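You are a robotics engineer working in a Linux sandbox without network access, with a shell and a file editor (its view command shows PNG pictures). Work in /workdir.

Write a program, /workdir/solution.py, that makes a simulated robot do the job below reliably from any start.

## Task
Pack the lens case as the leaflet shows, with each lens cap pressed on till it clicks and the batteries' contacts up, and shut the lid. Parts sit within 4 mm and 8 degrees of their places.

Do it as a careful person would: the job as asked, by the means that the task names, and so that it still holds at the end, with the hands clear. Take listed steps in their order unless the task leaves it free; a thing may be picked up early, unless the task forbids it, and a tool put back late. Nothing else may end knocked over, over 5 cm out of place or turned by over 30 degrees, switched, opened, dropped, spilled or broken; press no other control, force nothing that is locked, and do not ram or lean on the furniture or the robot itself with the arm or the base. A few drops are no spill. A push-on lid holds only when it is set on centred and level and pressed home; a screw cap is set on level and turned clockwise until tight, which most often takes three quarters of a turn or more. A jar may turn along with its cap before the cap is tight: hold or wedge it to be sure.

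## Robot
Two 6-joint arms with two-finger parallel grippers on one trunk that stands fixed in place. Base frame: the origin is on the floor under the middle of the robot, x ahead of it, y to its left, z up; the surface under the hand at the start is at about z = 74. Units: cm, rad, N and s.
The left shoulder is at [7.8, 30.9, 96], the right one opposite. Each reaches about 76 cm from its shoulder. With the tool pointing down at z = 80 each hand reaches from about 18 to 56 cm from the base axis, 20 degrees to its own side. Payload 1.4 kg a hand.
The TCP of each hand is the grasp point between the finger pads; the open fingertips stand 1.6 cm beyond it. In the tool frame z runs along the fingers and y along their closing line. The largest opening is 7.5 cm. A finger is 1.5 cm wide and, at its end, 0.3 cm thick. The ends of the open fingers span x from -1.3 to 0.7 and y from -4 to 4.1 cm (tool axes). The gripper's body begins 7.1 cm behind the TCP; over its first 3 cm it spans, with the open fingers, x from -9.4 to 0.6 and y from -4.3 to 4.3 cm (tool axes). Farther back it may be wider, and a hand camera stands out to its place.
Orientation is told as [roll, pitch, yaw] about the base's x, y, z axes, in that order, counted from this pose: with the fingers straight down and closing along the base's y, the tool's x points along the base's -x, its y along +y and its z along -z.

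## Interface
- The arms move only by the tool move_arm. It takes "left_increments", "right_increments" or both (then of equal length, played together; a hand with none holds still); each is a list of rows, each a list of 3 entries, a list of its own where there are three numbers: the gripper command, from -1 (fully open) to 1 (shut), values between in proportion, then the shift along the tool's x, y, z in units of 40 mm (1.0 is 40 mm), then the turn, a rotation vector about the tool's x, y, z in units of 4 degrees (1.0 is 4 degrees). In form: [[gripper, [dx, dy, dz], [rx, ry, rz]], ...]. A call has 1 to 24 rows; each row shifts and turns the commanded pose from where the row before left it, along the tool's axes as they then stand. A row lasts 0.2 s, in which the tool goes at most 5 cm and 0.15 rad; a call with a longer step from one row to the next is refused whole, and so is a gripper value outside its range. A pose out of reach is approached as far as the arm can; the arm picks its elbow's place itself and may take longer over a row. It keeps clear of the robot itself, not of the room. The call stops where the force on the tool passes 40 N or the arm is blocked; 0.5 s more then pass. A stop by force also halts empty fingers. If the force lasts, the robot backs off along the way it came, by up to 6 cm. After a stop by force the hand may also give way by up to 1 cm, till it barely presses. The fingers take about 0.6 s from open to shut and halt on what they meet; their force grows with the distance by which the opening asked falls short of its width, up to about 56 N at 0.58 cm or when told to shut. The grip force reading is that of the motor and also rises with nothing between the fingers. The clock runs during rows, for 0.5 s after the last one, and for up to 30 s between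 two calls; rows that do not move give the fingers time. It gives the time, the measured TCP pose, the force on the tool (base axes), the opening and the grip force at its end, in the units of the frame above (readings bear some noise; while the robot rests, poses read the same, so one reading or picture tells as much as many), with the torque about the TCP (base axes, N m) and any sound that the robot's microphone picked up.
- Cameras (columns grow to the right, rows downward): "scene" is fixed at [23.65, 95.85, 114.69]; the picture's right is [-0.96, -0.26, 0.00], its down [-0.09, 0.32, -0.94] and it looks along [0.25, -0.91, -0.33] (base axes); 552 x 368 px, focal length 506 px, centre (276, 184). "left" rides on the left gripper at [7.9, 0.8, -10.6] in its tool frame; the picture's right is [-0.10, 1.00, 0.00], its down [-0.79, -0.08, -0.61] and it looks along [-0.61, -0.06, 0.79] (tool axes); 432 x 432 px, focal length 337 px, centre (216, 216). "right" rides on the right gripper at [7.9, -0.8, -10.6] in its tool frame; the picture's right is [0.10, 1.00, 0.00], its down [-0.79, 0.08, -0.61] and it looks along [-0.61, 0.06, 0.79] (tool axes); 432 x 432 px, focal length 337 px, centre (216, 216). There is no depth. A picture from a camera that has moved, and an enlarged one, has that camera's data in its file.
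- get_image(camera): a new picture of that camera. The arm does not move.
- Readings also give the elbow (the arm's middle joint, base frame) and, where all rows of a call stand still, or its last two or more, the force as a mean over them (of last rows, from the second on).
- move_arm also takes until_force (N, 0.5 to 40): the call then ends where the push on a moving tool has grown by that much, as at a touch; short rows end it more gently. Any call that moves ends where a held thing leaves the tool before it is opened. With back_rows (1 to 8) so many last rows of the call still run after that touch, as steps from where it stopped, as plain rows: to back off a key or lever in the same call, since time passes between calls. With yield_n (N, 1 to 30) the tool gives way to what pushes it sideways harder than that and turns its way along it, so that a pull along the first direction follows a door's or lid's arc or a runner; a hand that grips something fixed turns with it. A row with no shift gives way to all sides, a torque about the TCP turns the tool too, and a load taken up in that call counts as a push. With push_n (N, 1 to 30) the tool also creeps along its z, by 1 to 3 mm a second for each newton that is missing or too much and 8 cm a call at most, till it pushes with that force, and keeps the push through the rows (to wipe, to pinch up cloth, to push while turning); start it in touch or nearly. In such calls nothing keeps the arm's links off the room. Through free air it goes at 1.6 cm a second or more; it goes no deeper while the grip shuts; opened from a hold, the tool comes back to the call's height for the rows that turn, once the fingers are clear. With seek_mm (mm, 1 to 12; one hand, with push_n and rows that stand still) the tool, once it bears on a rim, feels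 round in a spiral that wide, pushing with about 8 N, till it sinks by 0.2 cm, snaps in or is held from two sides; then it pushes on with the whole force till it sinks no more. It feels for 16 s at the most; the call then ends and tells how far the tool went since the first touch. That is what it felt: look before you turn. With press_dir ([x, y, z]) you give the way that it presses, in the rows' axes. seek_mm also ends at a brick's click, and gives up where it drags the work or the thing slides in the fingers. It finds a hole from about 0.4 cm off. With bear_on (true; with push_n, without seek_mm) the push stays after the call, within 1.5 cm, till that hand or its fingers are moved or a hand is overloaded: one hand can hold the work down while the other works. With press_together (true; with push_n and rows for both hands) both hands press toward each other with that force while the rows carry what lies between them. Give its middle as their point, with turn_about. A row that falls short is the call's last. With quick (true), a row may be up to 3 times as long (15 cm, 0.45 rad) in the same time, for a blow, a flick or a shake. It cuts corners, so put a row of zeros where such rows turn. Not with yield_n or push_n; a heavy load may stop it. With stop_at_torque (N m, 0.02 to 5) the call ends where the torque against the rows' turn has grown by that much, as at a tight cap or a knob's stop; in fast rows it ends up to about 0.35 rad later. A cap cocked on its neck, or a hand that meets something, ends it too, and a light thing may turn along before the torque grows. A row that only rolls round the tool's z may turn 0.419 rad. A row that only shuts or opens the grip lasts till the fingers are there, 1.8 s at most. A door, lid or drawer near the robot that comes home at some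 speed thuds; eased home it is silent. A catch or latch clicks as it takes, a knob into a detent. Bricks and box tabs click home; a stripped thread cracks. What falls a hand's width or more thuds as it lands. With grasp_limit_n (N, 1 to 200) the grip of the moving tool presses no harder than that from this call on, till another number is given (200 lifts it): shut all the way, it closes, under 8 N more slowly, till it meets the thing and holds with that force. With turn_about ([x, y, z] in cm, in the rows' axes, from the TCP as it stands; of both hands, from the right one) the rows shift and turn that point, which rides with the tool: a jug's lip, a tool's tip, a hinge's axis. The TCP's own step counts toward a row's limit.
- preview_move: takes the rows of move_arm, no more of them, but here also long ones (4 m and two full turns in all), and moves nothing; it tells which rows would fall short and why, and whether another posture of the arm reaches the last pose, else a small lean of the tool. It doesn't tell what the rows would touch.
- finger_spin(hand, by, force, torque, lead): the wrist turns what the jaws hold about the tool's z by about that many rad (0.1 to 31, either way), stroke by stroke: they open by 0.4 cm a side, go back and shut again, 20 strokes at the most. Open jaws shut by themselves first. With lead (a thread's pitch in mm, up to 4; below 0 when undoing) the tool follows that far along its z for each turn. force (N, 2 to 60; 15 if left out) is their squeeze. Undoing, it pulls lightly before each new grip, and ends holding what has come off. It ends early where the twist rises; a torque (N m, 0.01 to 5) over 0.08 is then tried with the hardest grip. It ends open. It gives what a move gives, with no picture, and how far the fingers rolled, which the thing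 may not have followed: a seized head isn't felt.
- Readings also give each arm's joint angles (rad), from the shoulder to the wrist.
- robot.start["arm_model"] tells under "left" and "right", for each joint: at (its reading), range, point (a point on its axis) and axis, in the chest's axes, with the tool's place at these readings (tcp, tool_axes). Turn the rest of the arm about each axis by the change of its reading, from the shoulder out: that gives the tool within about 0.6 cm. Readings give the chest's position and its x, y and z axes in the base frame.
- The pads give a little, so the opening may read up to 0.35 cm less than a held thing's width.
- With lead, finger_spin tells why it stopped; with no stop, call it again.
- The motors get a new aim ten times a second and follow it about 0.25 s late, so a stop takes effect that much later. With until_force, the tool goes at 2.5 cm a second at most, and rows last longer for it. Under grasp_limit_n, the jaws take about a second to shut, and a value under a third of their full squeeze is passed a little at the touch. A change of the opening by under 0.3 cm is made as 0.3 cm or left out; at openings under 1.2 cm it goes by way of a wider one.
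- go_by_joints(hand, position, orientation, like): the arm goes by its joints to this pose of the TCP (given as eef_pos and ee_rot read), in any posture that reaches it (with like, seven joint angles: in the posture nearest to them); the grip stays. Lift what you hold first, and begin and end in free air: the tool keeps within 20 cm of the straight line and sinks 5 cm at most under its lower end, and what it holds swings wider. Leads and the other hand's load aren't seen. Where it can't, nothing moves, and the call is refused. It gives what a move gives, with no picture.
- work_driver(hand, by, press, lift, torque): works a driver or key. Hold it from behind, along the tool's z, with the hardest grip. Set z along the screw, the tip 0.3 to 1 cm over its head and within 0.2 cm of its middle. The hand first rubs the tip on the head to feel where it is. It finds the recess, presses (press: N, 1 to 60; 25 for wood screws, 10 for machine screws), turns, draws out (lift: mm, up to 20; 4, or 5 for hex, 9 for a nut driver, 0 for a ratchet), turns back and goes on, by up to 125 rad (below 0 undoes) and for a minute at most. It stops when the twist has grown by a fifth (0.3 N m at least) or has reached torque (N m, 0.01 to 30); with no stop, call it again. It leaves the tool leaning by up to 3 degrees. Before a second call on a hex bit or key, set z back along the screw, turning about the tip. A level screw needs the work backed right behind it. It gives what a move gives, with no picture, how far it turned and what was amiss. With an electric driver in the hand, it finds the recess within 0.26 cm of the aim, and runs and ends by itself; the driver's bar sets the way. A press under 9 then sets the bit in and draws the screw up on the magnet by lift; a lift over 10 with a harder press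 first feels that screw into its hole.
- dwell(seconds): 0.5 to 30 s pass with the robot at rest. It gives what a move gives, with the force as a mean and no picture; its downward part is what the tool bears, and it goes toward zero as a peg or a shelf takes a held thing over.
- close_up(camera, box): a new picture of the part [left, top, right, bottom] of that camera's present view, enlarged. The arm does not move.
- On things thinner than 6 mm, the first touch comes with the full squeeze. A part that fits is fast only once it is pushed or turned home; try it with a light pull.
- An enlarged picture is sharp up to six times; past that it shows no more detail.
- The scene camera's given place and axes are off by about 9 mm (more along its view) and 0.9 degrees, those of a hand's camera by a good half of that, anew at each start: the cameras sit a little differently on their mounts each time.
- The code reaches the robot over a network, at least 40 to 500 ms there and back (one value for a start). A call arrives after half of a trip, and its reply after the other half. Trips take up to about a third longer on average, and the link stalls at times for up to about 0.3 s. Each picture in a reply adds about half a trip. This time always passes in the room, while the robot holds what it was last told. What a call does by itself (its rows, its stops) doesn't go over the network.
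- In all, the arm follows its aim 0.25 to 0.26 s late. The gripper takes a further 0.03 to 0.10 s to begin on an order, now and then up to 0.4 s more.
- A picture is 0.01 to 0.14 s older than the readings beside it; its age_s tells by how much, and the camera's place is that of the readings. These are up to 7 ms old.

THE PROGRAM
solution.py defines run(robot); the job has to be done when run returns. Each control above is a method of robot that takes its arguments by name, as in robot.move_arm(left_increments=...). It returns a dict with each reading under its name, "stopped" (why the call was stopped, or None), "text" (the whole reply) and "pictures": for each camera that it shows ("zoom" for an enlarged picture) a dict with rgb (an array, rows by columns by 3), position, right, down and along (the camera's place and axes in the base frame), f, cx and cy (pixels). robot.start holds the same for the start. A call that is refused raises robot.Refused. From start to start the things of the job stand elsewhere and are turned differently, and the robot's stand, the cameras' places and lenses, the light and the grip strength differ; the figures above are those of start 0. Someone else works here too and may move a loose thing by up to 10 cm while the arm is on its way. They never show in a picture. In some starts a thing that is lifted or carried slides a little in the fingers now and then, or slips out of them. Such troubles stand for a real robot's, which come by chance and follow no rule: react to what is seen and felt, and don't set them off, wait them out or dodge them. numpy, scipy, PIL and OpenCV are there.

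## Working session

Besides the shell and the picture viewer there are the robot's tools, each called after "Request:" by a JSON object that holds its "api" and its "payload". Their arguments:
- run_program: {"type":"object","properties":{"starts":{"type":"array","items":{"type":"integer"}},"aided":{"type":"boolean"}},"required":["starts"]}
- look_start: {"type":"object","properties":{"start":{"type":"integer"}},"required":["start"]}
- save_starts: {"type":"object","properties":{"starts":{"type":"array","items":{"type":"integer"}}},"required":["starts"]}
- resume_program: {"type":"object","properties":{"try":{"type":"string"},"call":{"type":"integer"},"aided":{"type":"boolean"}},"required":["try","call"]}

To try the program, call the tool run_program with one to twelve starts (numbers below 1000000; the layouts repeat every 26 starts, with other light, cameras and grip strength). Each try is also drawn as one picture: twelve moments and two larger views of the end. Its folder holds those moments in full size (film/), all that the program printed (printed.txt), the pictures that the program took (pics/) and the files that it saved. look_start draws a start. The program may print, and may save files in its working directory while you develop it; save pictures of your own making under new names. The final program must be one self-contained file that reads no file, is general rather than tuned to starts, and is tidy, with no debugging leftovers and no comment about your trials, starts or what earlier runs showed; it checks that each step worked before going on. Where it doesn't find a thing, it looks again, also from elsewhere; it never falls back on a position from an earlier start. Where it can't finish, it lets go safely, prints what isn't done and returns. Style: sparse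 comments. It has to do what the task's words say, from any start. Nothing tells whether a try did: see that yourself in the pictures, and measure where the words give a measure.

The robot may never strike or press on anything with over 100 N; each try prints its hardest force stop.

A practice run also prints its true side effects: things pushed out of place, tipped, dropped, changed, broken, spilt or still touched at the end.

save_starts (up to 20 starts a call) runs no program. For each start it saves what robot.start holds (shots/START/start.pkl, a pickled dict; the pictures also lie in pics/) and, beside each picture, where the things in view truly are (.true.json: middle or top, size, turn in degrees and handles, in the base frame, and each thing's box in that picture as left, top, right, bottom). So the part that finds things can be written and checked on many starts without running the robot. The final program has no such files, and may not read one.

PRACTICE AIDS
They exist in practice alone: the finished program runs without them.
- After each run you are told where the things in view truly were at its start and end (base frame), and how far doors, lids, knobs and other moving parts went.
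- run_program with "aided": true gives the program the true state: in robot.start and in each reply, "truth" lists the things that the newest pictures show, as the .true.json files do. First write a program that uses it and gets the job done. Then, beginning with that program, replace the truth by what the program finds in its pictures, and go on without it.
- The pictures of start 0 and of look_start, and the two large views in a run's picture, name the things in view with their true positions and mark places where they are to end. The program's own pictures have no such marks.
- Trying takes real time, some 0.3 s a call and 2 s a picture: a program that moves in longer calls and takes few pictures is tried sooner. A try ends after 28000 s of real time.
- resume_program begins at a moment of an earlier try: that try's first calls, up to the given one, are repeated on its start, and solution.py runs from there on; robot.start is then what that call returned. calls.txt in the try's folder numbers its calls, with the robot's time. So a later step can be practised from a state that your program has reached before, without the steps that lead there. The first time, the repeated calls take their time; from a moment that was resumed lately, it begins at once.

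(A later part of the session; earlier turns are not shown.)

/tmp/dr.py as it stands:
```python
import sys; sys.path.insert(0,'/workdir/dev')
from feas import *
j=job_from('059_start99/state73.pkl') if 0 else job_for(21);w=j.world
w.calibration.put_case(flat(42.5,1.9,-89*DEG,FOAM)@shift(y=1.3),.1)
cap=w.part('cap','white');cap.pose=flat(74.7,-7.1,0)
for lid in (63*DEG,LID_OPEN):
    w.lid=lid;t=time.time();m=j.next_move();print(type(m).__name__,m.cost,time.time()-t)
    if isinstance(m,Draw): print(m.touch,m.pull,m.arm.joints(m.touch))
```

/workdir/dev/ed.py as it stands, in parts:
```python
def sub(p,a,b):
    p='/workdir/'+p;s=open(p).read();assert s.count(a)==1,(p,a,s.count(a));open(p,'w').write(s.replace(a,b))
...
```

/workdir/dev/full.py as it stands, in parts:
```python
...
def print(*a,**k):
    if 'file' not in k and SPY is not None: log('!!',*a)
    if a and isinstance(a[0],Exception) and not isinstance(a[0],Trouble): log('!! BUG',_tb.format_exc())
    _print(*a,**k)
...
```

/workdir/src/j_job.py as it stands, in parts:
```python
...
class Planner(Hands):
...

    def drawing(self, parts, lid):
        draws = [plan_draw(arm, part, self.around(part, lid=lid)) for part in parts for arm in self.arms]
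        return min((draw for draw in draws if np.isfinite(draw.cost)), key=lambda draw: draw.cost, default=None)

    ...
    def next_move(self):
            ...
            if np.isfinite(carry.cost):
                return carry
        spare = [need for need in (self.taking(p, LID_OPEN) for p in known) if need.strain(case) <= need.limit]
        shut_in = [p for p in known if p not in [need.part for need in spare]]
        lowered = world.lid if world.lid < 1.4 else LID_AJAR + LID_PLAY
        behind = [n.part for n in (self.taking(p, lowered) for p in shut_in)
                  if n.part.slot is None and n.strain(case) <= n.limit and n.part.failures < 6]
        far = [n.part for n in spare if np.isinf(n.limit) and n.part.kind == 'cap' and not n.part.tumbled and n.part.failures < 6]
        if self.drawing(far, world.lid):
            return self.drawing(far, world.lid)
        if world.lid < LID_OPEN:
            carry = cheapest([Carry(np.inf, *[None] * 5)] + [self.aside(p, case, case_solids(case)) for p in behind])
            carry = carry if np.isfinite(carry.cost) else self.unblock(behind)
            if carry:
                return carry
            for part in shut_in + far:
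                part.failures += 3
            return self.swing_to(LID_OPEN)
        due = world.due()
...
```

```bash
cd /workdir; grep -E "^(8[1-9]|9[0-3]) " runs/069_start177/trace.txt | cut -c1-110; cd dev; python - <<'EOF'
from ed import *
sub('src/j_job.py','''        if self.drawing(far, world.lid):
            return self.drawing(far, world.lid)
''','''        draw = self.drawing(far, world.lid)
        if draw:
            return draw
''')
sub('src/j_job.py','''    def drawing(self, parts, lid):
''','''    def drawing(self, parts, lid):
        """The easiest way to draw one of these caps nearer with the lid at this angle, if there is any."""
''')
EOF
python /tmp/dr.py | grep -v "^ *\["; cd ..; python dev/build.py; python dev/undef.py; diff dev/final_067.py solution.py; cp solution.py dev/final_070.py
```

```text
81 587.6 left 23 at [ 20.21  42.95 105.59] off [ 0.03  0.2  -0.25] F [-0.4 -0.9 -1.9] w 7.5 {}
82 589.2 right 3 at [ 19.87 -42.94 105.41] off [-0.04  0.01 -0.  ] F [0.5 0.1 0. ] w 0.0 {}
83 593.9 right 20 at [ 68.31 -12.77  82.81] off [-0.2   0.    0.38] F [-6.8 -1.9  1.1] w 0.0 {}
84 597.4 right 14 at [74.   -8.45 78.11] off [ 0.18 -0.25  0.19] F [-7.  -2.4  1.3] w 0.0 {}
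85 598.2 right 1 at [73.98 -8.32 78.15] off [ 0.11 -0.06  0.04] F [-4.4 -1.   1.2] w 0.0 {}
86 600.3 right 7 at [74.04 -8.1  76.97] off [0.21 0.1  0.55] F [-3.7 -2.1  1.8] w 0.0 {}
87 604.6 right 18 at [74.08 -8.17 76.65] off [2.56 0.84 4.94] F [-1.7 -1.5  4.6] w 0.0 {}
88 609.6 right 22 at [ 68.71 -12.09  76.65] off [2.48 1.38 4.32] F [1.4 1.1 2.9] w 0.0 {}
89 612.5 right 11 at [ 68.62 -11.89  76.94] off [-0.09  0.2  -0.21] F [ 0.   0.6 -0.6] w 0.0 {}
90 615.0 right 9 at [ 68.57 -12.    81.6 ] off [-0.04 -0.11 -0.85] F [ 9.4  1.4 -3.2] w 0.0 {}
91 621.4 right 24 at [ 67.11 -15.38 101.06] off [-0.25  0.08 -0.31] F [-1.8 -1.4 -0.9] w 0.0 {}
92 623.5 right 7 at [ 60.95 -17.95  90.63] off [-0.29  0.25  0.48] F [3.2 1.7 0.7] w 0.0 {}
Draw 0.6229353631237036 0.2742037773132324
Swing 1.1119305869200258 1.059014081954956
2639 lines
1856a1857,1872
> # Fetching a cap that lies too far off to be gripped: the shut fingertips bear on its top and draw it nearer.
> 
> Draw = namedtuple('Draw', 'cost arm part touch pull')
> 
> 
> def plan_draw(arm, part, solids):
>     x, y = part.pose[:2, 3] - [6, 30 * arm.side]
>     tilt, roll, veer, length = grid(np.radians([50, 55, 60]), span(1.8, 0.3), span(0.8, 0.4), [4, 5.5, 7])
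>     top = flat(*part.pose[:2, 3], np.arctan2(y, x), TABLE + part.size[2])
>     touch = top @ turn(1, -tilt) @ DOWN @ turn(2, roll) @ shift(z=-1.6)
>     pull = -length[:, None] * (top @ turn(2, veer))[:, :3, 0]
>     stations = [shift(*(k * pull + up * EZ).T) @ touch for k, up in ((0, 0), (0, 1.5), (0.5, 0), (1, 0), (1, 6))]
>     cost = strain(arm, stations, solids, 0 * tilt) - 0.5 * length * np.cos(veer)
>     return Draw(cost.min(), arm, part, touch[cost.argmin()], pull[cost.argmin()])
> 
> 
2154a2171,2185
>     def draw(self, draw):
>         _, arm, part, touch, pull = draw
>         self.use(arm)
>         arm.set_width(0, 3)
>         arm.travel(arm.joints(shift(*pull + 6 * EZ) @ touch))
>         arm.go(shift(z=1.5) @ touch, 0.7)
>         arm.settle(shift(z=1.5) @ touch, 0.3, 0.4)
>         arm.line(touch, 0.3)
>         for end in (touch, shift(*pull) @ touch):
>             arm.push(end, -4 * EZ, 0.35)
>         arm.line(shift(z=0.5) @ arm.tool, 0.6)
>         part.failures += 1
>         self.mislay(part)
>         arm.go(shift(z=5.5) @ arm.tool, 0.7)
> 
2367a2399,2403
>     def drawing(self, parts, lid):
>         """The easiest way to draw one of these caps nearer with the lid at this angle, if there is any."""
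>         draws = [plan_draw(arm, part, self.around(part, lid=lid)) for part in parts for arm in self.arms]
>         return min((draw for draw in draws if np.isfinite(draw.cost)), key=lambda draw: draw.cost, default=None)
> 
2441a2478,2481
>         far = [n.part for n in spare if np.isinf(n.limit) and n.part.kind == 'cap' and not n.part.tumbled and n.part.failures < 6]
>         draw = self.drawing(far, world.lid)
>         if draw:
>             return draw
2447c2487
<             for part in shut_in:
---
>             for part in shut_in + far:
2466c2506
<         if behind and self.swing_to(LID_AJAR):
---
>         if (behind or self.drawing(far, lowered)) and self.swing_to(LID_AJAR):
2542c2582
<         {Carry: self.carry, Drag: self.drag, Swing: self.swing}[type(self.move)](self.move)
---
>         {Carry: self.carry, Draw: self.draw, Drag: self.drag, Swing: self.swing}[type(self.move)](self.move)
2546c2586
<         if isinstance(self.move, Carry):
---
>         if isinstance(self.move, (Carry, Draw)):
```

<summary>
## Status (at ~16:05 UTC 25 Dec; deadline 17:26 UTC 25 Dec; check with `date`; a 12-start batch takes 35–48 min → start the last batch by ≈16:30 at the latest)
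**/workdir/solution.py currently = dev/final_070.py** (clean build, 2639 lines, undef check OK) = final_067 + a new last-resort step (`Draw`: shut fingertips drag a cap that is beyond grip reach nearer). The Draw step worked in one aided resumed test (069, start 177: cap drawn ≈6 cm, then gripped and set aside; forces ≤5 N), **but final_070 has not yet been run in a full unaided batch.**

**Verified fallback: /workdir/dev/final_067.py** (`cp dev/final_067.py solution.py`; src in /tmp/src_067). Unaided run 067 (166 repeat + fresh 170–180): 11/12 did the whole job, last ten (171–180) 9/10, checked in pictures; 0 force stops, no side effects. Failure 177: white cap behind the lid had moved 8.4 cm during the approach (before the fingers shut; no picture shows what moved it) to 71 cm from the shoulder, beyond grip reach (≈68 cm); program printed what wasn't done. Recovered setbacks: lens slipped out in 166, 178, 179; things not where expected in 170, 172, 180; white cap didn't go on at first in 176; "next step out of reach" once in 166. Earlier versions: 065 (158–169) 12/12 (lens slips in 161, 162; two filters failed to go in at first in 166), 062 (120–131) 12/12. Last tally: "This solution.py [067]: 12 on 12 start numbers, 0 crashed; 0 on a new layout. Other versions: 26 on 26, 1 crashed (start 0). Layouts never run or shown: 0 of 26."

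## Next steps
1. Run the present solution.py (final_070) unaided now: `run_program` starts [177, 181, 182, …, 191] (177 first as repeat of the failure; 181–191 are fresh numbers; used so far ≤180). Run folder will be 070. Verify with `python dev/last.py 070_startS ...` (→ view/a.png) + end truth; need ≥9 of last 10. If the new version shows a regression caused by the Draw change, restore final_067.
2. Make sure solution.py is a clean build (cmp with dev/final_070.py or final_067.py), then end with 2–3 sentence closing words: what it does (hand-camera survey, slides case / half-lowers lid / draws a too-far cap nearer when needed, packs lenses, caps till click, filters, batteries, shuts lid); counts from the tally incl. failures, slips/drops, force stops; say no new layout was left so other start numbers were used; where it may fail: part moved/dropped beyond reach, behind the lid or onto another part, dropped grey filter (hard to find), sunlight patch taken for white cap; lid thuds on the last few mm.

```bash
cd /workdir && cmp solution.py dev/final_070.py && echo same && wc -l solution.py && ls | head -50
```

```text
same
2639 solution.py
dev
pics
runs
shots
solution.py
src
start0
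view
```

Request:
{"api": "run_program", "payload": {"starts": [177,181,182,183,184,185,186,187,188,189,190,191]}}

```text
start 177: the program ran to its end; ended at 1175 s after 631 calls; force stops 0; side effects: none; picture: runs/070_start177/film.png
truly, at the start (base frame, cm): lens case middle [46.0, 0.4, 75.9], turned -77.0 degrees; red-ringed lens middle [39.7, 25.0, 76.4], turned -169.0 degrees; yellow-ringed lens middle [27.2, 15.2, 76.6], turned 140.0 degrees; green-ringed lens middle [48.1, 32.1, 76.7], turned -166.0 degrees; white-ringed lens middle [32.0, 29.1, 76.9], turned -151.0 degrees; orange filter middle [57.4, 28.3, 77.1], turned -92.0 degrees; blue filter middle [57.7, 36.7, 77.1], turned -92.0 degrees; grey filter middle [57.6, 32.5, 77.1], turned -92.0 degrees; camera battery middle [32.4, -26.6, 76.6], turned 109.0 degrees; camera battery middle [30.9, -34.9, 76.6], turned 39.0 degrees; red lens cap middle [47.7, -29.3, 74.7], turned -60.0 degrees; yellow lens cap middle [56.7, -35.7, 74.7], turned -118.0 degrees; green lens cap middle [39.0, -26.5, 74.7], turned 36.0 degrees; lens case lid middle [61.5, 3.9, 85.5], turned to 108.0 degrees (shut 0.0, open 108.0); filter rack middle [57.6, 32.5, 75.0], turned -92.0 degrees
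truly, at the end (base frame, cm): lens case middle [46.6, 5.4, 75.9], turned -81.0 degrees; camera battery middle [44.6, 1.4, 77.4], turned 99.0 degrees
truly, parts that move: lens case lid turns from 0 (shut) to 108 (open) degrees: 108 at the start, -0 to 108 on the way, -0 at the end
The case is packed and shut.

start 181: the program ran to its end; ended at 1080 s after 596 calls; force stops 0; side effects: none; picture: runs/070_start181/film.png
truly, at the start (base frame, cm): lens case middle [41.3, -13.3, 75.9], turned -78.0 degrees; red-ringed lens middle [32.8, 31.4, 76.4], turned -117.0 degrees; yellow-ringed lens middle [37.5, 13.2, 76.6], turned 90.0 degrees; green-ringed lens middle [52.6, 32.6, 76.7], turned 97.0 degrees; white-ringed lens middle [60.7, -4.6, 76.9], turned 96.0 degrees; orange filter middle [49.8, 15.9, 77.1], turned -118.0 degrees; blue filter middle [53.8, 23.3, 77.1], turned -118.0 degrees; grey filter middle [51.8, 19.6, 77.1], turned -118.0 degrees; camera battery middle [29.3, -34.4, 76.6], turned -106.0 degrees; camera battery middle [37.5, -35.6, 76.6], turned 64.0 degrees; red lens cap middle [50.6, -50.4, 74.7], turned 158.0 degrees; yellow lens cap middle [32.5, -44.4, 74.7], turned 174.0 degrees; green lens cap middle [63.9, -32.7, 74.7], turned 10.0 degrees; white lens cap middle [61.3, -14.6, 74.7], turned -16.0 degrees; lens case lid middle [56.8, -9.9, 85.5], turned to 108.0 degrees (shut 0.0, open 108.0); filter rack middle [51.8, 19.6, 75.0], turned -118.0 degrees
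truly, at the end (base frame, cm): lens case middle [38.0, -13.3, 75.9], turned -87.0 degrees; camera battery middle [35.5, -16.8, 77.4], turned 93.0 degrees; lens case lid middle [39.2, -13.2, 80.9], turned to -0.0 degrees (shut 0.0, open 108.0)
truly, parts that move: lens case lid turns from 0 (shut) to 108 (open) degrees: 108 at the start, -0 to 108 on the way, -0 at the end
the battery has slipped out
The case is packed and shut.

start 182: the program ran to its end; ended at 999 s after 559 calls; force stops 0; side effects: none; picture: runs/070_start182/film.png
truly, at the start (base frame, cm): lens case middle [34.4, -3.1, 75.9], turned -90.0 degrees; red-ringed lens middle [36.9, 20.3, 76.4], turned 43.0 degrees; yellow-ringed lens middle [46.4, 35.8, 76.6], turned 146.0 degrees; green-ringed lens middle [58.6, 9.1, 76.7], turned 87.0 degrees; white-ringed lens middle [35.4, 31.4, 76.9], turned 76.0 degrees; orange filter middle [53.9, 16.2, 77.1], turned -80.0 degrees; blue filter middle [52.5, 24.5, 77.1], turned -80.0 degrees; grey filter middle [53.2, 20.4, 77.1], turned -80.0 degrees; camera battery middle [30.3, -32.7, 76.6], turned 4.0 degrees; camera battery middle [36.5, -28.0, 76.6], turned -14.0 degrees; red lens cap middle [30.6, -43.9, 74.7], turned -62.0 degrees; green lens cap middle [45.1, -40.7, 74.7], turned -172.0 degrees; lens case lid middle [50.3, -3.0, 85.5], turned to 108.0 degrees (shut 0.0, open 108.0); filter rack middle [53.2, 20.4, 75.0], turned -80.0 degrees
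truly, at the end (base frame, cm): lens case middle [32.4, -1.4, 75.9], turned -97.0 degrees; camera battery middle [28.5, -11.4, 77.4], turned 83.0 degrees; camera battery middle [29.2, -4.6, 77.4], turned 83.0 degrees
truly, parts that move: lens case lid turns from 0 (shut) to 108 (open) degrees: 108 at the start, -0 to 108 on the way, -0 at the end
the green lens has slipped out
The case is packed and shut.

start 183: the program ran to its end; ended at 996 s after 573 calls; force stops 0; side effects: none; picture: runs/070_start183/film.png
truly, at the start (base frame, cm): lens case middle [37.3, -1.8, 75.9], turned -91.0 degrees; red-ringed lens middle [38.0, 41.4, 76.4], turned 81.0 degrees; yellow-ringed lens middle [32.2, 21.2, 76.6], turned -107.0 degrees; green-ringed lens middle [28.7, 31.8, 76.7], turned -151.0 degrees; orange filter middle [52.9, 21.8, 77.1], turned -92.0 degrees; blue filter middle [53.1, 30.2, 77.1], turned -92.0 degrees; grey filter middle [53.0, 26.0, 77.1], turned -92.0 degrees; camera battery middle [28.4, -21.7, 76.6], turned -39.0 degrees; camera battery middle [38.3, -40.8, 76.6], turned 59.0 degrees; red lens cap middle [36.0, -23.8, 74.7], turned 172.0 degrees; yellow lens cap middle [48.1, -36.1, 74.7], turned 155.0 degrees; green lens cap middle [27.8, -47.9, 74.7], turned -144.0 degrees; white lens cap middle [27.8, -34.6, 74.7], turned 15.0 degrees; lens case lid middle [53.2, -2.1, 85.5], turned to 108.0 degrees (shut 0.0, open 108.0); filter rack middle [53.0, 26.0, 75.0], turned -92.0 degrees
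truly, at the end (base frame, cm): lens case middle [37.3, -1.8, 75.9], turned -91.0 degrees; red-ringed lens middle [42.9, 8.8, 77.2], turned -28.0 degrees; yellow-ringed lens middle [42.7, 1.6, 77.4], turned 179.0 degrees; green-ringed lens middle [42.7, -5.9, 77.5], turned -171.0 degrees; white-ringed lens middle [42.5, -13.0, 77.7], turned -47.0 degrees; orange filter middle [34.9, 9.9, 77.3], turned -91.0 degrees; blue filter middle [34.9, 5.7, 77.3], turned -91.0 degrees; grey filter middle [34.7, 1.8, 77.3], turned -92.0 degrees; camera battery middle [34.4, -5.2, 77.4], turned -91.0 degrees; red lens cap middle [42.9, 8.8, 79.2], turned 107.0 degrees; yellow lens cap middle [42.7, 1.6, 79.6], turned -81.0 degrees; green lens cap middle [42.7, -5.9, 79.9], turned -54.0 degrees; white lens cap middle [42.5, -13.0, 80.2], turned 66.0 degrees
truly, parts that move: lens case lid turns from 0 (shut) to 108 (open) degrees: 108 at the start, -0 to 108 on the way, -0 at the end
the white lens has slipped out
the red cap is not where it was thought to be
the white lens has moved
the green cap is not where it was thought to be
The case is packed and shut.

start 184: the program ran to its end; ended at 933 s after 496 calls; force stops 0; side effects: none; picture: runs/070_start184/film.png
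truly, at the start (base frame, cm): lens case middle [48.7, -11.7, 75.9], turned 176.0 degrees; red-ringed lens middle [33.0, 31.8, 76.4], turned 22.0 degrees; yellow-ringed lens middle [29.7, 12.4, 76.6], turned -156.0 degrees; green-ringed lens middle [55.4, 29.8, 76.7], turned 2.0 degrees; white-ringed lens middle [34.4, 22.9, 76.9], turned 96.0 degrees; orange filter middle [48.3, 8.8, 77.1], turned -117.0 degrees; blue filter middle [52.1, 16.3, 77.1], turned -117.0 degrees; grey filter middle [50.2, 12.5, 77.1], turned -117.0 degrees; camera battery middle [24.5, -41.6, 76.6], turned 176.0 degrees; camera battery middle [59.6, -36.2, 76.6], turned -167.0 degrees; red lens cap middle [39.3, -45.2, 74.7], turned 126.0 degrees; yellow lens cap middle [34.3, -31.8, 74.7], turned -74.0 degrees; green lens cap middle [27.4, -15.0, 74.7], turned -113.0 degrees; white lens cap middle [48.7, -39.2, 74.7], turned 67.0 degrees; lens case lid middle [47.5, -27.6, 85.5], turned to 108.0 degrees (shut 0.0, open 108.0); filter rack middle [50.2, 12.5, 75.0], turned -117.0 degrees
truly, at the end (base frame, cm): lens case middle [48.7, -11.7, 75.9], turned 176.0 degrees; red-ringed lens middle [59.0, -18.1, 77.2], turned -55.0 degrees; yellow-ringed lens middle [51.6, -17.4, 77.4], turned 121.0 degrees; green-ringed lens middle [44.4, -16.9, 77.5], turned -57.0 degrees; white-ringed lens middle [37.0, -16.4, 77.7], turned 73.0 degrees; camera battery middle [45.4, -8.7, 77.4], turned -4.0 degrees
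truly, parts that move: lens case lid turns from 0 (shut) to 108 (open) degrees: 108 at the start, -0 to 108 on the way, -0 at the end
the yellow lens has slipped out
The case is packed and shut.

start 185: the program ran to its end; ended at 857 s after 460 calls; force stops 0; side effects: none; picture: runs/070_start185/film.png
truly, at the start (base frame, cm): lens case middle [49.5, -6.2, 75.9], turned -83.0 degrees; red-ringed lens middle [54.7, 16.9, 76.4], turned -73.0 degrees; yellow-ringed lens middle [44.4, 42.1, 76.6], turned -91.0 degrees; green-ringed lens middle [39.7, 30.7, 76.7], turned 96.0 degrees; white-ringed lens middle [46.1, 21.9, 76.9], turned 140.0 degrees; orange filter middle [58.5, 26.3, 77.1], turned -73.0 degrees; blue filter middle [56.0, 34.3, 77.1], turned -73.0 degrees; grey filter middle [57.3, 30.3, 77.1], turned -73.0 degrees; camera battery middle [40.3, -37.9, 76.6], turned -8.0 degrees; camera battery middle [41.4, -25.9, 76.6], turned -177.0 degrees; red lens cap middle [64.6, -43.3, 74.7], turned 179.0 degrees; green lens cap middle [56.1, -34.7, 74.7], turned 12.0 degrees; white lens cap middle [47.6, -45.0, 74.7], turned -123.0 degrees; filter rack middle [57.3, 30.3, 75.0], turned -73.0 degrees
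truly, at the end (base frame, cm): lens case middle [49.5, -6.2, 75.9], turned -83.0 degrees; camera battery middle [47.2, -9.9, 77.4], turned -84.0 degrees
truly, parts that move: lens case lid turns from 0 (shut) to 108 (open) degrees: 108 at the start, -0 to 108 on the way, -0 at the end
The case is packed and shut.

start 186: the program ran to its end; ended at 799 s after 476 calls; force stops 0; side effects: none; picture: runs/070_start186/film.png
truly, at the start (base frame, cm): lens case middle [47.2, -9.1, 75.9], turned -154.0 degrees; red-ringed lens middle [30.0, 20.5, 76.4], turned 98.0 degrees; yellow-ringed lens middle [39.7, 17.1, 76.6], turned -88.0 degrees; green-ringed lens middle [30.3, 35.8, 76.7], turned 7.0 degrees; white-ringed lens middle [40.4, 25.8, 76.9], turned 116.0 degrees; orange filter middle [53.9, 14.2, 77.1], turned -79.0 degrees; blue filter middle [52.3, 22.4, 77.1], turned -79.0 degrees; grey filter middle [53.1, 18.3, 77.1], turned -79.0 degrees; camera battery middle [32.5, -34.0, 76.6], turned 54.0 degrees; camera battery middle [25.3, -29.5, 76.6], turned -90.0 degrees; red lens cap middle [43.8, -50.1, 74.7], turned -58.0 degrees; yellow lens cap middle [58.1, -35.8, 74.7], turned -89.0 degrees; green lens cap middle [41.0, -31.0, 74.7], turned 93.0 degrees; white lens cap middle [39.3, -41.2, 74.7], turned 3.0 degrees; lens case lid middle [54.2, -23.3, 85.5], turned to 108.0 degrees (shut 0.0, open 108.0); filter rack middle [53.1, 18.3, 75.0], turned -79.0 degrees
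truly, at the end (base frame, cm): lens case middle [47.2, -9.1, 75.9], turned -154.0 degrees; red-ringed lens middle [59.3, -9.3, 77.2], turned 69.0 degrees; yellow-ringed lens middle [52.6, -12.6, 77.4], turned -116.0 degrees; green-ringed lens middle [46.2, -15.7, 77.5], turned -91.0 degrees; orange filter middle [56.5, -1.8, 77.3], turned -154.0 degrees; blue filter middle [52.8, -3.6, 77.3], turned -154.0 degrees; grey filter middle [49.2, -5.4, 77.3], turned -154.0 degrees; camera battery middle [42.9, -8.1, 77.4], turned -154.0 degrees; red lens cap middle [59.3, -9.3, 79.2], turned 4.0 degrees; yellow lens cap middle [52.6, -12.6, 79.6], turned -46.0 degrees; green lens cap middle [46.2, -15.7, 79.9], turned 173.0 degrees
truly, parts that move: lens case lid turns from 0 (shut) to 108 (open) degrees: 108 at the start, -0 to 108 on the way, -0 at the end
The case is packed and shut.

start 187: the program ran to its end; ended at 964 s after 465 calls; force stops 0; side effects: none; picture: runs/070_start187/film.png
truly, at the start (base frame, cm): lens case middle [34.3, -8.4, 75.9], turned -89.0 degrees; red-ringed lens middle [33.6, 14.0, 76.4], turned 44.0 degrees; yellow-ringed lens middle [28.7, 30.0, 76.6], turned 164.0 degrees; green-ringed lens middle [23.9, 14.3, 76.7], turned -25.0 degrees; white-ringed lens middle [47.4, 32.7, 76.9], turned 152.0 degrees; orange filter middle [45.2, 15.4, 77.1], turned -82.0 degrees; blue filter middle [44.1, 23.7, 77.1], turned -82.0 degrees; grey filter middle [44.6, 19.5, 77.1], turned -82.0 degrees; camera battery middle [26.7, -43.0, 76.6], turned -137.0 degrees; camera battery middle [44.7, -27.7, 76.6], turned 151.0 degrees; red lens cap middle [33.7, -33.7, 74.7], turned -53.0 degrees; yellow lens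 cap middle [45.3, -50.7, 74.7], turned -64.0 degrees; green lens cap middle [34.9, -42.3, 74.7], turned 92.0 degrees; white lens cap middle [58.9, -31.9, 74.7], turned -47.0 degrees; lens case lid middle [50.2, -8.1, 85.5], turned to 108.0 degrees (shut 0.0, open 108.0); filter rack middle [44.6, 19.5, 75.0], turned -82.0 degrees
truly, at the end (base frame, cm): lens case middle [34.3, -8.4, 75.9], turned -89.0 degrees; red-ringed lens middle [39.5, 2.4, 77.2], turned -7.0 degrees; green-ringed lens middle [39.9, -12.2, 77.5], turned -78.0 degrees; white-ringed lens middle [40.1, -19.5, 77.7], turned 100.0 degrees; orange filter middle [31.7, 3.1, 77.3], turned -88.0 degrees; blue filter middle [31.7, -1.0, 77.3], turned -88.0 degrees; grey filter middle [31.9, -5.0, 77.3], turned -89.0 degrees; camera battery middle [31.7, -11.9, 77.4], turned -89.0 degrees; red lens cap middle [39.5, 2.4, 79.2], turned 74.0 degrees; yellow lens cap middle [39.7, -5.0, 79.6], turned 100.0 degrees; green lens cap middle [39.9, -12.2, 79.9], turned -160.0 degrees; white lens cap middle [40.1, -19.5, 80.2], turned -136.0 degrees
truly, parts that move: lens case lid turns from 0 (shut) to 108 (open) degrees: 108 at the start, -0 to 108 on the way, -0 at the end
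the green lens is not where it was thought to be
The case is packed and shut.

start 188: the program ran to its end; ended at 910 s after 526 calls; force stops 0; side effects: none; picture: runs/070_start188/film.png
truly, at the start (base frame, cm): lens case middle [43.2, 3.2, 75.9], turned -89.0 degrees; red-ringed lens middle [30.5, 33.0, 76.4], turned -98.0 degrees; yellow-ringed lens middle [32.9, 47.9, 76.6], turned 131.0 degrees; green-ringed lens middle [47.8, 47.4, 76.7], turned 24.0 degrees; white-ringed lens middle [66.0, 41.1, 76.9], turned 81.0 degrees; orange filter middle [53.9, 27.7, 77.1], turned -57.0 degrees; blue filter middle [49.3, 34.8, 77.1], turned -57.0 degrees; grey filter middle [51.6, 31.3, 77.1], turned -57.0 degrees; camera battery middle [38.0, -20.0, 76.6], turned -91.0 degrees; camera battery middle [41.6, -41.7, 76.6], turned 162.0 degrees; red lens cap middle [69.6, -6.6, 74.7], turned 132.0 degrees; yellow lens cap middle [59.7, -14.1, 74.7], turned 105.0 degrees; green lens cap middle [31.5, -21.3, 74.7], turned -136.0 degrees; white lens cap middle [35.4, -32.4, 74.7], turned -131.0 degrees; lens case lid middle [59.1, 3.3, 85.5], turned to 108.0 degrees (shut 0.0, open 108.0); filter rack middle [51.6, 31.3, 75.0], turned -57.0 degrees
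truly, at the end (base frame, cm): lens case middle [47.8, 7.6, 75.9], turned -99.0 degrees; red-ringed lens middle [54.8, 17.3, 77.2], turned 2.0 degrees; yellow-ringed lens middle [53.8, 10.1, 77.4], turned 86.0 degrees; green-ringed lens middle [52.5, 2.9, 77.5], turned -20.0 degrees; orange filter middle [47.1, 19.4, 77.3], turned -99.0 degrees; blue filter middle [46.6, 15.3, 77.3], turned -99.0 degrees; grey filter middle [45.9, 11.3, 77.3], turned -99.0 degrees; camera battery middle [44.5, 4.5, 77.4], turned -99.0 degrees; red lens cap middle [54.8, 17.3, 79.2], turned -91.0 degrees; yellow lens cap middle [53.8, 10.1, 79.6], turned 42.0 degrees; green lens cap middle [52.5, 2.9, 79.9], turned -163.0 degrees
truly, parts that move: lens case lid turns from 0 (shut) to 108 (open) degrees: 108 at the start, -0 to 108 on the way, -0 at the end
the case has been moved
The case is packed and shut.

start 189: the program ran to its end; ended at 1110 s after 542 calls; force stops 0; side effects: none; picture: runs/070_start189/film.png
truly, at the start (base frame, cm): lens case middle [35.2, -11.3, 75.9], turned -87.0 degrees; red-ringed lens middle [54.9, -10.1, 76.4], turned -80.0 degrees; yellow-ringed lens middle [28.0, 14.9, 76.6], turned 125.0 degrees; green-ringed lens middle [51.8, 27.9, 76.7], turned 161.0 degrees; white-ringed lens middle [32.4, 26.9, 76.9], turned -119.0 degrees; orange filter middle [45.6, 10.0, 77.1], turned -103.0 degrees; blue filter middle [47.5, 18.1, 77.1], turned -103.0 degrees; grey filter middle [46.6, 14.1, 77.1], turned -103.0 degrees; camera battery middle [42.2, -31.0, 76.6], turned 80.0 degrees; camera battery middle [25.0, -40.7, 76.6], turned 14.0 degrees; red lens cap middle [36.0, -45.4, 74.7], turned -50.0 degrees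; yellow lens cap middle [48.5, -37.0, 74.7], turned 87.0 degrees; green lens cap middle [66.1, -24.5, 74.7], turned -82.0 degrees; white lens cap middle [32.0, -36.9, 74.7], turned -13.0 degrees; lens case lid middle [51.1, -10.5, 85.5], turned to 108.0 degrees (shut 0.0, open 108.0); filter rack middle [46.6, 14.1, 75.0], turned -103.0 degrees
truly, at the end (base frame, cm): lens case middle [35.2, -11.3, 75.9], turned -87.0 degrees; red-ringed lens middle [40.1, -0.4, 77.2], turned 30.0 degrees; yellow-ringed lens middle [40.6, -7.6, 77.4], turned 128.0 degrees; orange filter middle [32.2, 0.0, 77.3], turned 93.0 degrees; blue filter middle [32.4, -3.9, 77.3], turned -87.0 degrees; grey filter middle [32.6, -7.9, 77.3], turned -87.0 degrees; camera battery middle [32.7, -14.8, 77.4], turned 93.0 degrees; red lens cap middle [40.1, -0.4, 79.2], turned 79.0 degrees; yellow lens cap middle [40.6, -7.6, 79.6], turned -108.0 degrees; lens case lid middle [36.4, -11.2, 80.9], turned to -0.0 degrees (shut 0.0, open 108.0)
truly, parts that move: lens case lid turns from 0 (shut) to 108 (open) degrees: 108 at the start, -0 to 108 on the way, -0 at the end
the white lens has slipped out
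The case is packed and shut.

start 190: the program ran to its end; ended at 1146 s after 605 calls; force stops 0; side effects: none; picture: runs/070_start190/film.png
truly, at the start (base frame, cm): lens case middle [59.4, 3.4, 75.9], turned -5.0 degrees; red-ringed lens middle [31.5, 15.7, 76.4], turned -158.0 degrees; yellow-ringed lens middle [46.4, 49.7, 76.6], turned -121.0 degrees; green-ringed lens middle [33.9, 25.7, 76.7], turned -17.0 degrees; white-ringed lens middle [36.7, 34.6, 76.9], turned -147.0 degrees; orange filter middle [50.5, 25.1, 77.1], turned -107.0 degrees; blue filter middle [53.0, 33.1, 77.1], turned -107.0 degrees; grey filter middle [51.8, 29.1, 77.1], turned -107.0 degrees; camera battery middle [46.3, -29.7, 76.6], turned 165.0 degrees; camera battery middle [40.8, -20.2, 76.6], turned -10.0 degrees; red lens cap middle [33.7, -10.3, 74.7], turned -172.0 degrees; yellow lens cap middle [54.9, -22.6, 74.7], turned 157.0 degrees; green lens cap middle [32.5, 1.7, 74.7], turned 11.0 degrees; white lens cap middle [59.4, -12.7, 74.7], turned 127.0 degrees; filter rack middle [51.8, 29.1, 75.0], turned -107.0 degrees; lens case lid middle [60.8, 19.2, 85.5], turned to 107.7 degrees (shut 0.0, open 108.0)
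truly, at the end (base frame, cm): lens case middle [54.0, -5.2, 75.9], turned 10.0 degrees; camera battery middle [58.0, -7.1, 77.4], turned -170.0 degrees; camera battery middle [64.7, -6.0, 77.4], turned 10.0 degrees
truly, parts that move: lens case lid turns from 0 (shut) to 108 (open) degrees: 107.7 at the start, -0 to 108 on the way, -0 at the end
the yellow lens is not where it was thought to be
The case is packed and shut.

start 191: the program ran to its end; ended at 1166 s after 578 calls; force stops 0; side effects: none; picture: runs/070_start191/film.png
truly, at the start (base frame, cm): lens case middle [43.5, -7.8, 75.9], turned -174.0 degrees; red-ringed lens middle [44.9, 19.7, 76.4], turned 67.0 degrees; yellow-ringed lens middle [41.3, 28.6, 76.6], turned 88.0 degrees; green-ringed lens middle [45.7, 10.9, 76.7], turned -89.0 degrees; white-ringed lens middle [62.0, 18.0, 76.9], turned 27.0 degrees; orange filter middle [58.5, 30.4, 77.1], turned -66.0 degrees; blue filter middle [55.0, 38.1, 77.1], turned -66.0 degrees; grey filter middle [56.8, 34.3, 77.1], turned -66.0 degrees; camera battery middle [33.8, -39.6, 76.6], turned 102.0 degrees; camera battery middle [40.8, -38.7, 76.6], turned 98.0 degrees; red lens cap middle [65.5, -33.1, 74.7], turned 123.0 degrees; green lens cap middle [54.9, -30.9, 74.7], turned 112.0 degrees; white lens cap middle [32.3, -23.9, 74.7], turned 114.0 degrees; lens case lid middle [45.1, -23.6, 85.5], turned to 108.0 degrees (shut 0.0, open 108.0); filter rack middle [56.8, 34.3, 75.0], turned -66.0 degrees
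truly, at the end (base frame, cm): lens case middle [43.5, -7.8, 75.9], turned -174.0 degrees; red-ringed lens middle [54.6, -12.2, 77.2], turned 20.0 degrees; orange filter middle [54.7, -4.1, 77.3], turned 7.0 degrees; blue filter middle [50.8, -4.6, 77.3], turned -173.0 degrees; camera battery middle [39.8, -5.4, 77.4], turned -174.0 degrees; red lens cap middle [54.6, -12.2, 79.2], turned 76.0 degrees
truly, parts that move: lens case lid turns from 0 (shut) to 108 (open) degrees: 108 at the start, -0 to 108 on the way, -0 at the end
The case is packed and shut.
```

All twelve ran to their end. I'll check the results in the pictures rather than rely on what the program printed.

```bash
cd /workdir && cat dev/last.py | head -40 && python dev/last.py 070_start177 070_start181 070_start182 070_start183 070_start184 070_start185 && cp view/a.png view/a1.png && python dev/last.py 070_start186 070_start187 070_start188 070_start189 070_start190 070_start191 && cp view/a.png view/a2.png; ls runs/070_start177 runs/070_start177/film
```

```text
import sys,glob,cv2,numpy as np
rows=[]
for d in sys.argv[1:]:
    F=sorted(glob.glob(f'/workdir/runs/{d}/pics/*.png'),key=lambda f:int(f.split('/')[-1].split('_')[0]))
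    z=max(i for i,f in enumerate(F) if 'zoom' in f);W=[f for f in F[:z] if 'zoom' not in f]
    I=[cv2.resize((255*(cv2.imread(f)/255.)**.75).astype(np.uint8),(300,300),interpolation=cv2.INTER_AREA) for f in (W[-2],F[z],F[-1])]
    cv2.putText(I[0],d[-3:],(4,292),0,0.7,(0,255,255),2);rows.append(np.hstack(I))
rows+=[rows[0]*0]*(len(rows)%2)
cv2.imwrite('/workdir/view/a.png',np.vstack([np.hstack(rows[i:i+2]) for i in range(0,len(rows),2)]))
runs/070_start177:
calls.txt
film
film.png
pics
printed.txt
solution.py

runs/070_start177/film:
00_0s.png
01_38s.png
02_88s.png
03_139s.png
04_196s.png
05_283s.png
06_403s.png
07_559s.png
08_771s.png
09_901s.png
10_1058s.png
11_1175s.png
```

View /workdir/view/a1.png

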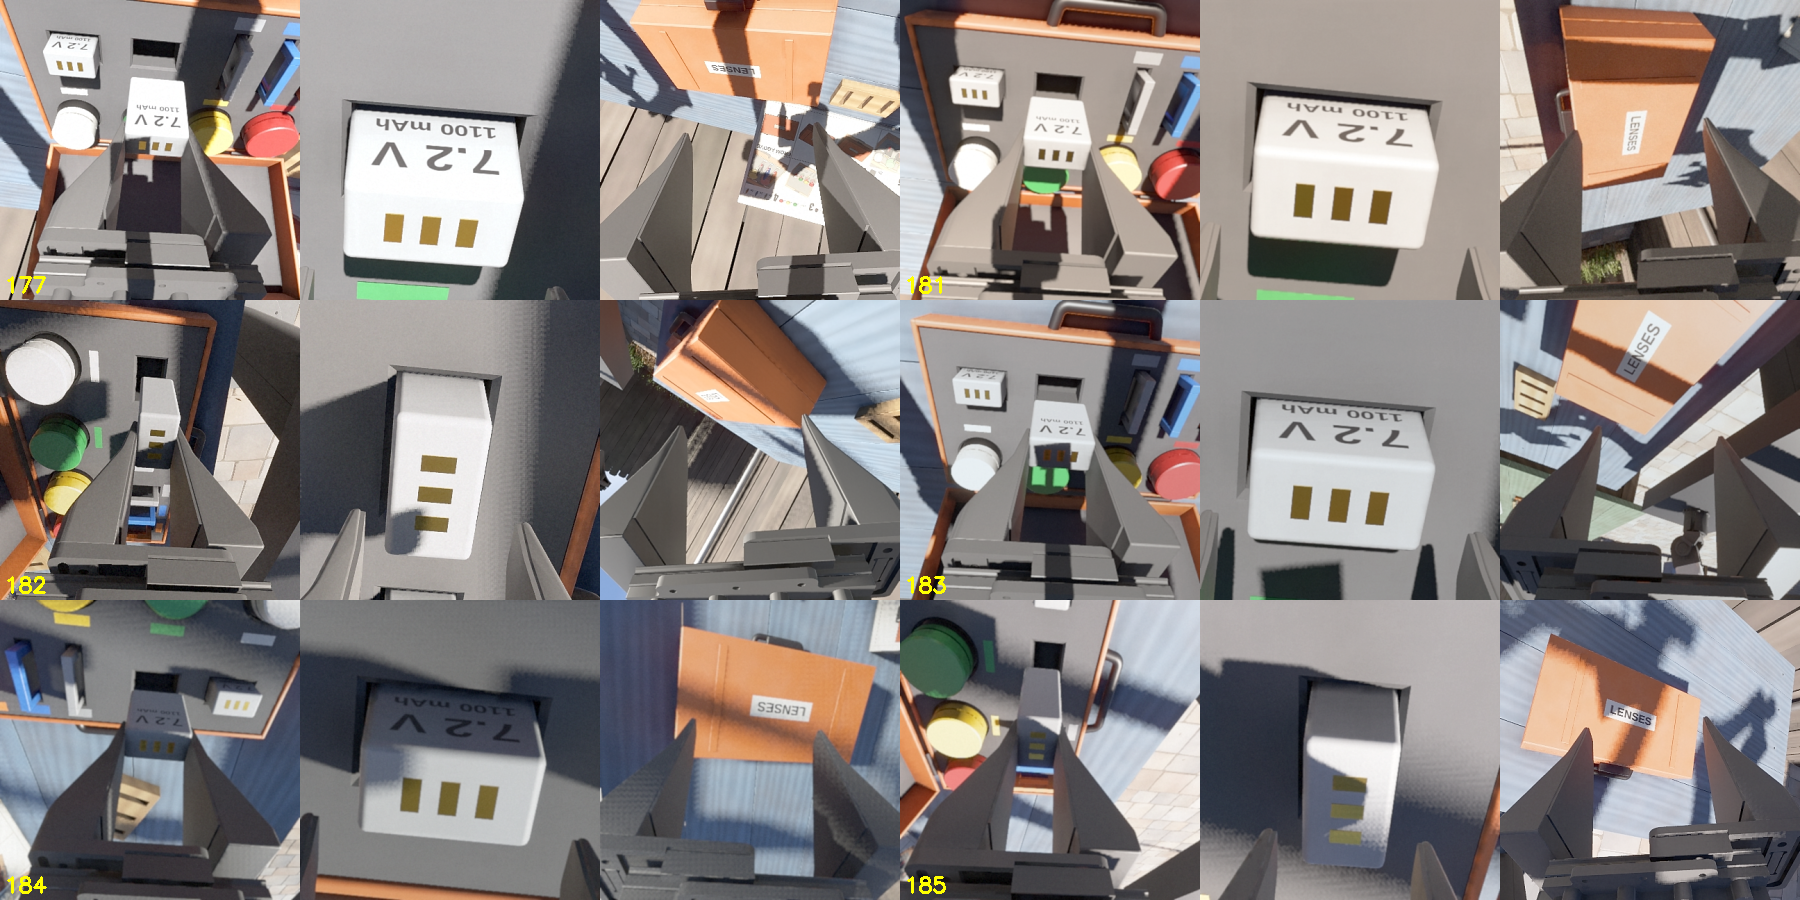

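View /workdir/view/a2.png

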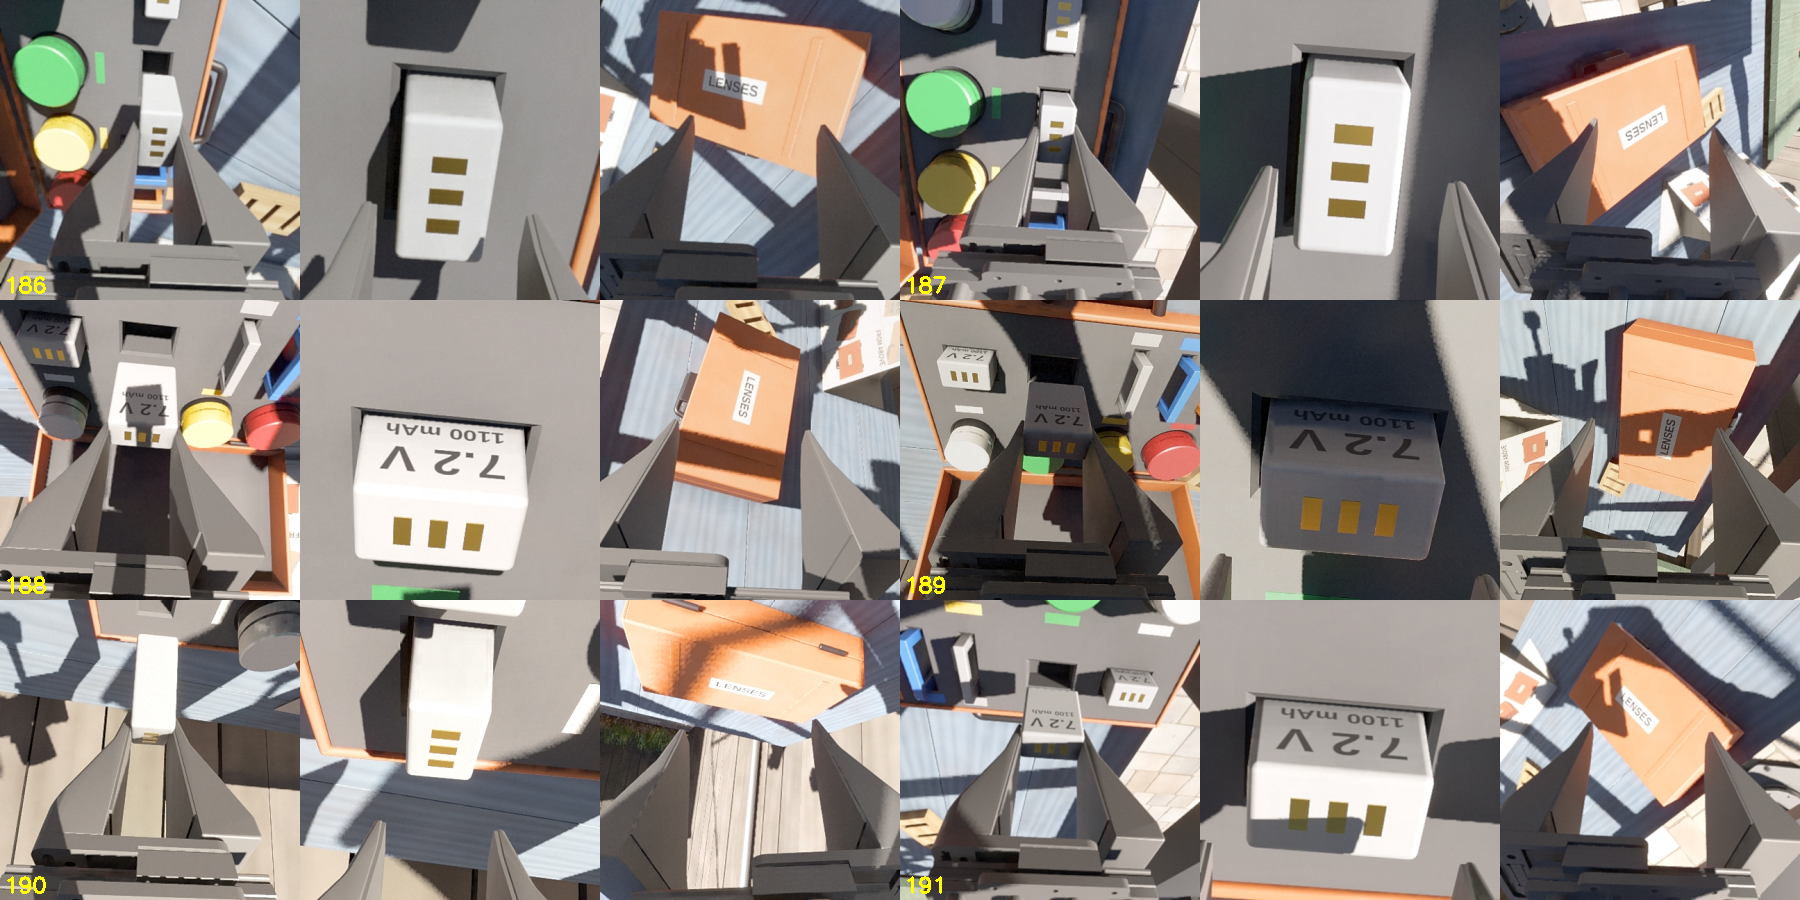

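In all twelve, the last battery sits in its slot with its contacts up, and the lid is shut afterwards. The capped lenses and filters are only partly in these views, so I'll also check the cap clicks and fuller views of the open case.

```bash
cd /workdir && head -5 runs/070_start181/calls.txt | cut -c1-250; for s in 177 181 182 183 184 185 186 187 188 189 190 191; do echo "$s clicks: $(grep -ci click runs/070_start$s/calls.txt) thuds: $(grep -ci thud runs/070_start$s/calls.txt) | $(tr '\n' ';' < runs/070_start$s/printed.txt | cut -c1-260)"; done; grep -n -i "click" solution.py | head -20
```

```text
1 1.2 s move_arm
2 2.5 s move_arm
3 4.7 s move_arm
4 6.9 s move_arm
5 7.0 s get_image
177 clicks: 0 thuds: 0 | The case is packed and shut.;
181 clicks: 0 thuds: 0 | the battery has slipped out;The case is packed and shut.;
182 clicks: 0 thuds: 0 | the green lens has slipped out;The case is packed and shut.;
183 clicks: 0 thuds: 0 | the white lens has slipped out;the red cap is not where it was thought to be;the white lens has moved;the green cap is not where it was thought to be;The case is packed and shut.;
184 clicks: 0 thuds: 0 | the yellow lens has slipped out;The case is packed and shut.;
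185 clicks: 0 thuds: 0 | The case is packed and shut.;
186 clicks: 0 thuds: 0 | The case is packed and shut.;
187 clicks: 0 thuds: 0 | the green lens is not where it was thought to be;The case is packed and shut.;
188 clicks: 0 thuds: 0 | the case has been moved;The case is packed and shut.;
189 clicks: 0 thuds: 0 | the white lens has slipped out;The case is packed and shut.;
190 clicks: 0 thuds: 0 | the yellow lens is not where it was thought to be;The case is packed and shut.;
191 clicks: 0 thuds: 0 | The case is packed and shut.;
2132:        """Presses straight down till the cap clicks; one that stays on the lens's rim is felt round it first."""
```

```bash
cd /workdir && python - <<'E'
import glob,cv2,numpy as np
I=[]
for s in [177,181,182,183,184,185,186,187,188,189,190,191]:
    f=sorted(glob.glob(f'runs/070_start{s}/film/*.png'))[10]
    im=cv2.imread(f); 
    if not I: print(im.shape)
    im=cv2.resize(im,(600,400),interpolation=cv2.INTER_AREA)
    cv2.putText(im,f'{s} {f.split("/")[-1]}',(4,392),0,0.7,(0,255,255),2);I.append(im)
cv2.imwrite('view/b.png',np.vstack([np.hstack(I[i:i+3]) for i in range(0,12,3)]))
E
```

```text
(400, 640, 3)
```

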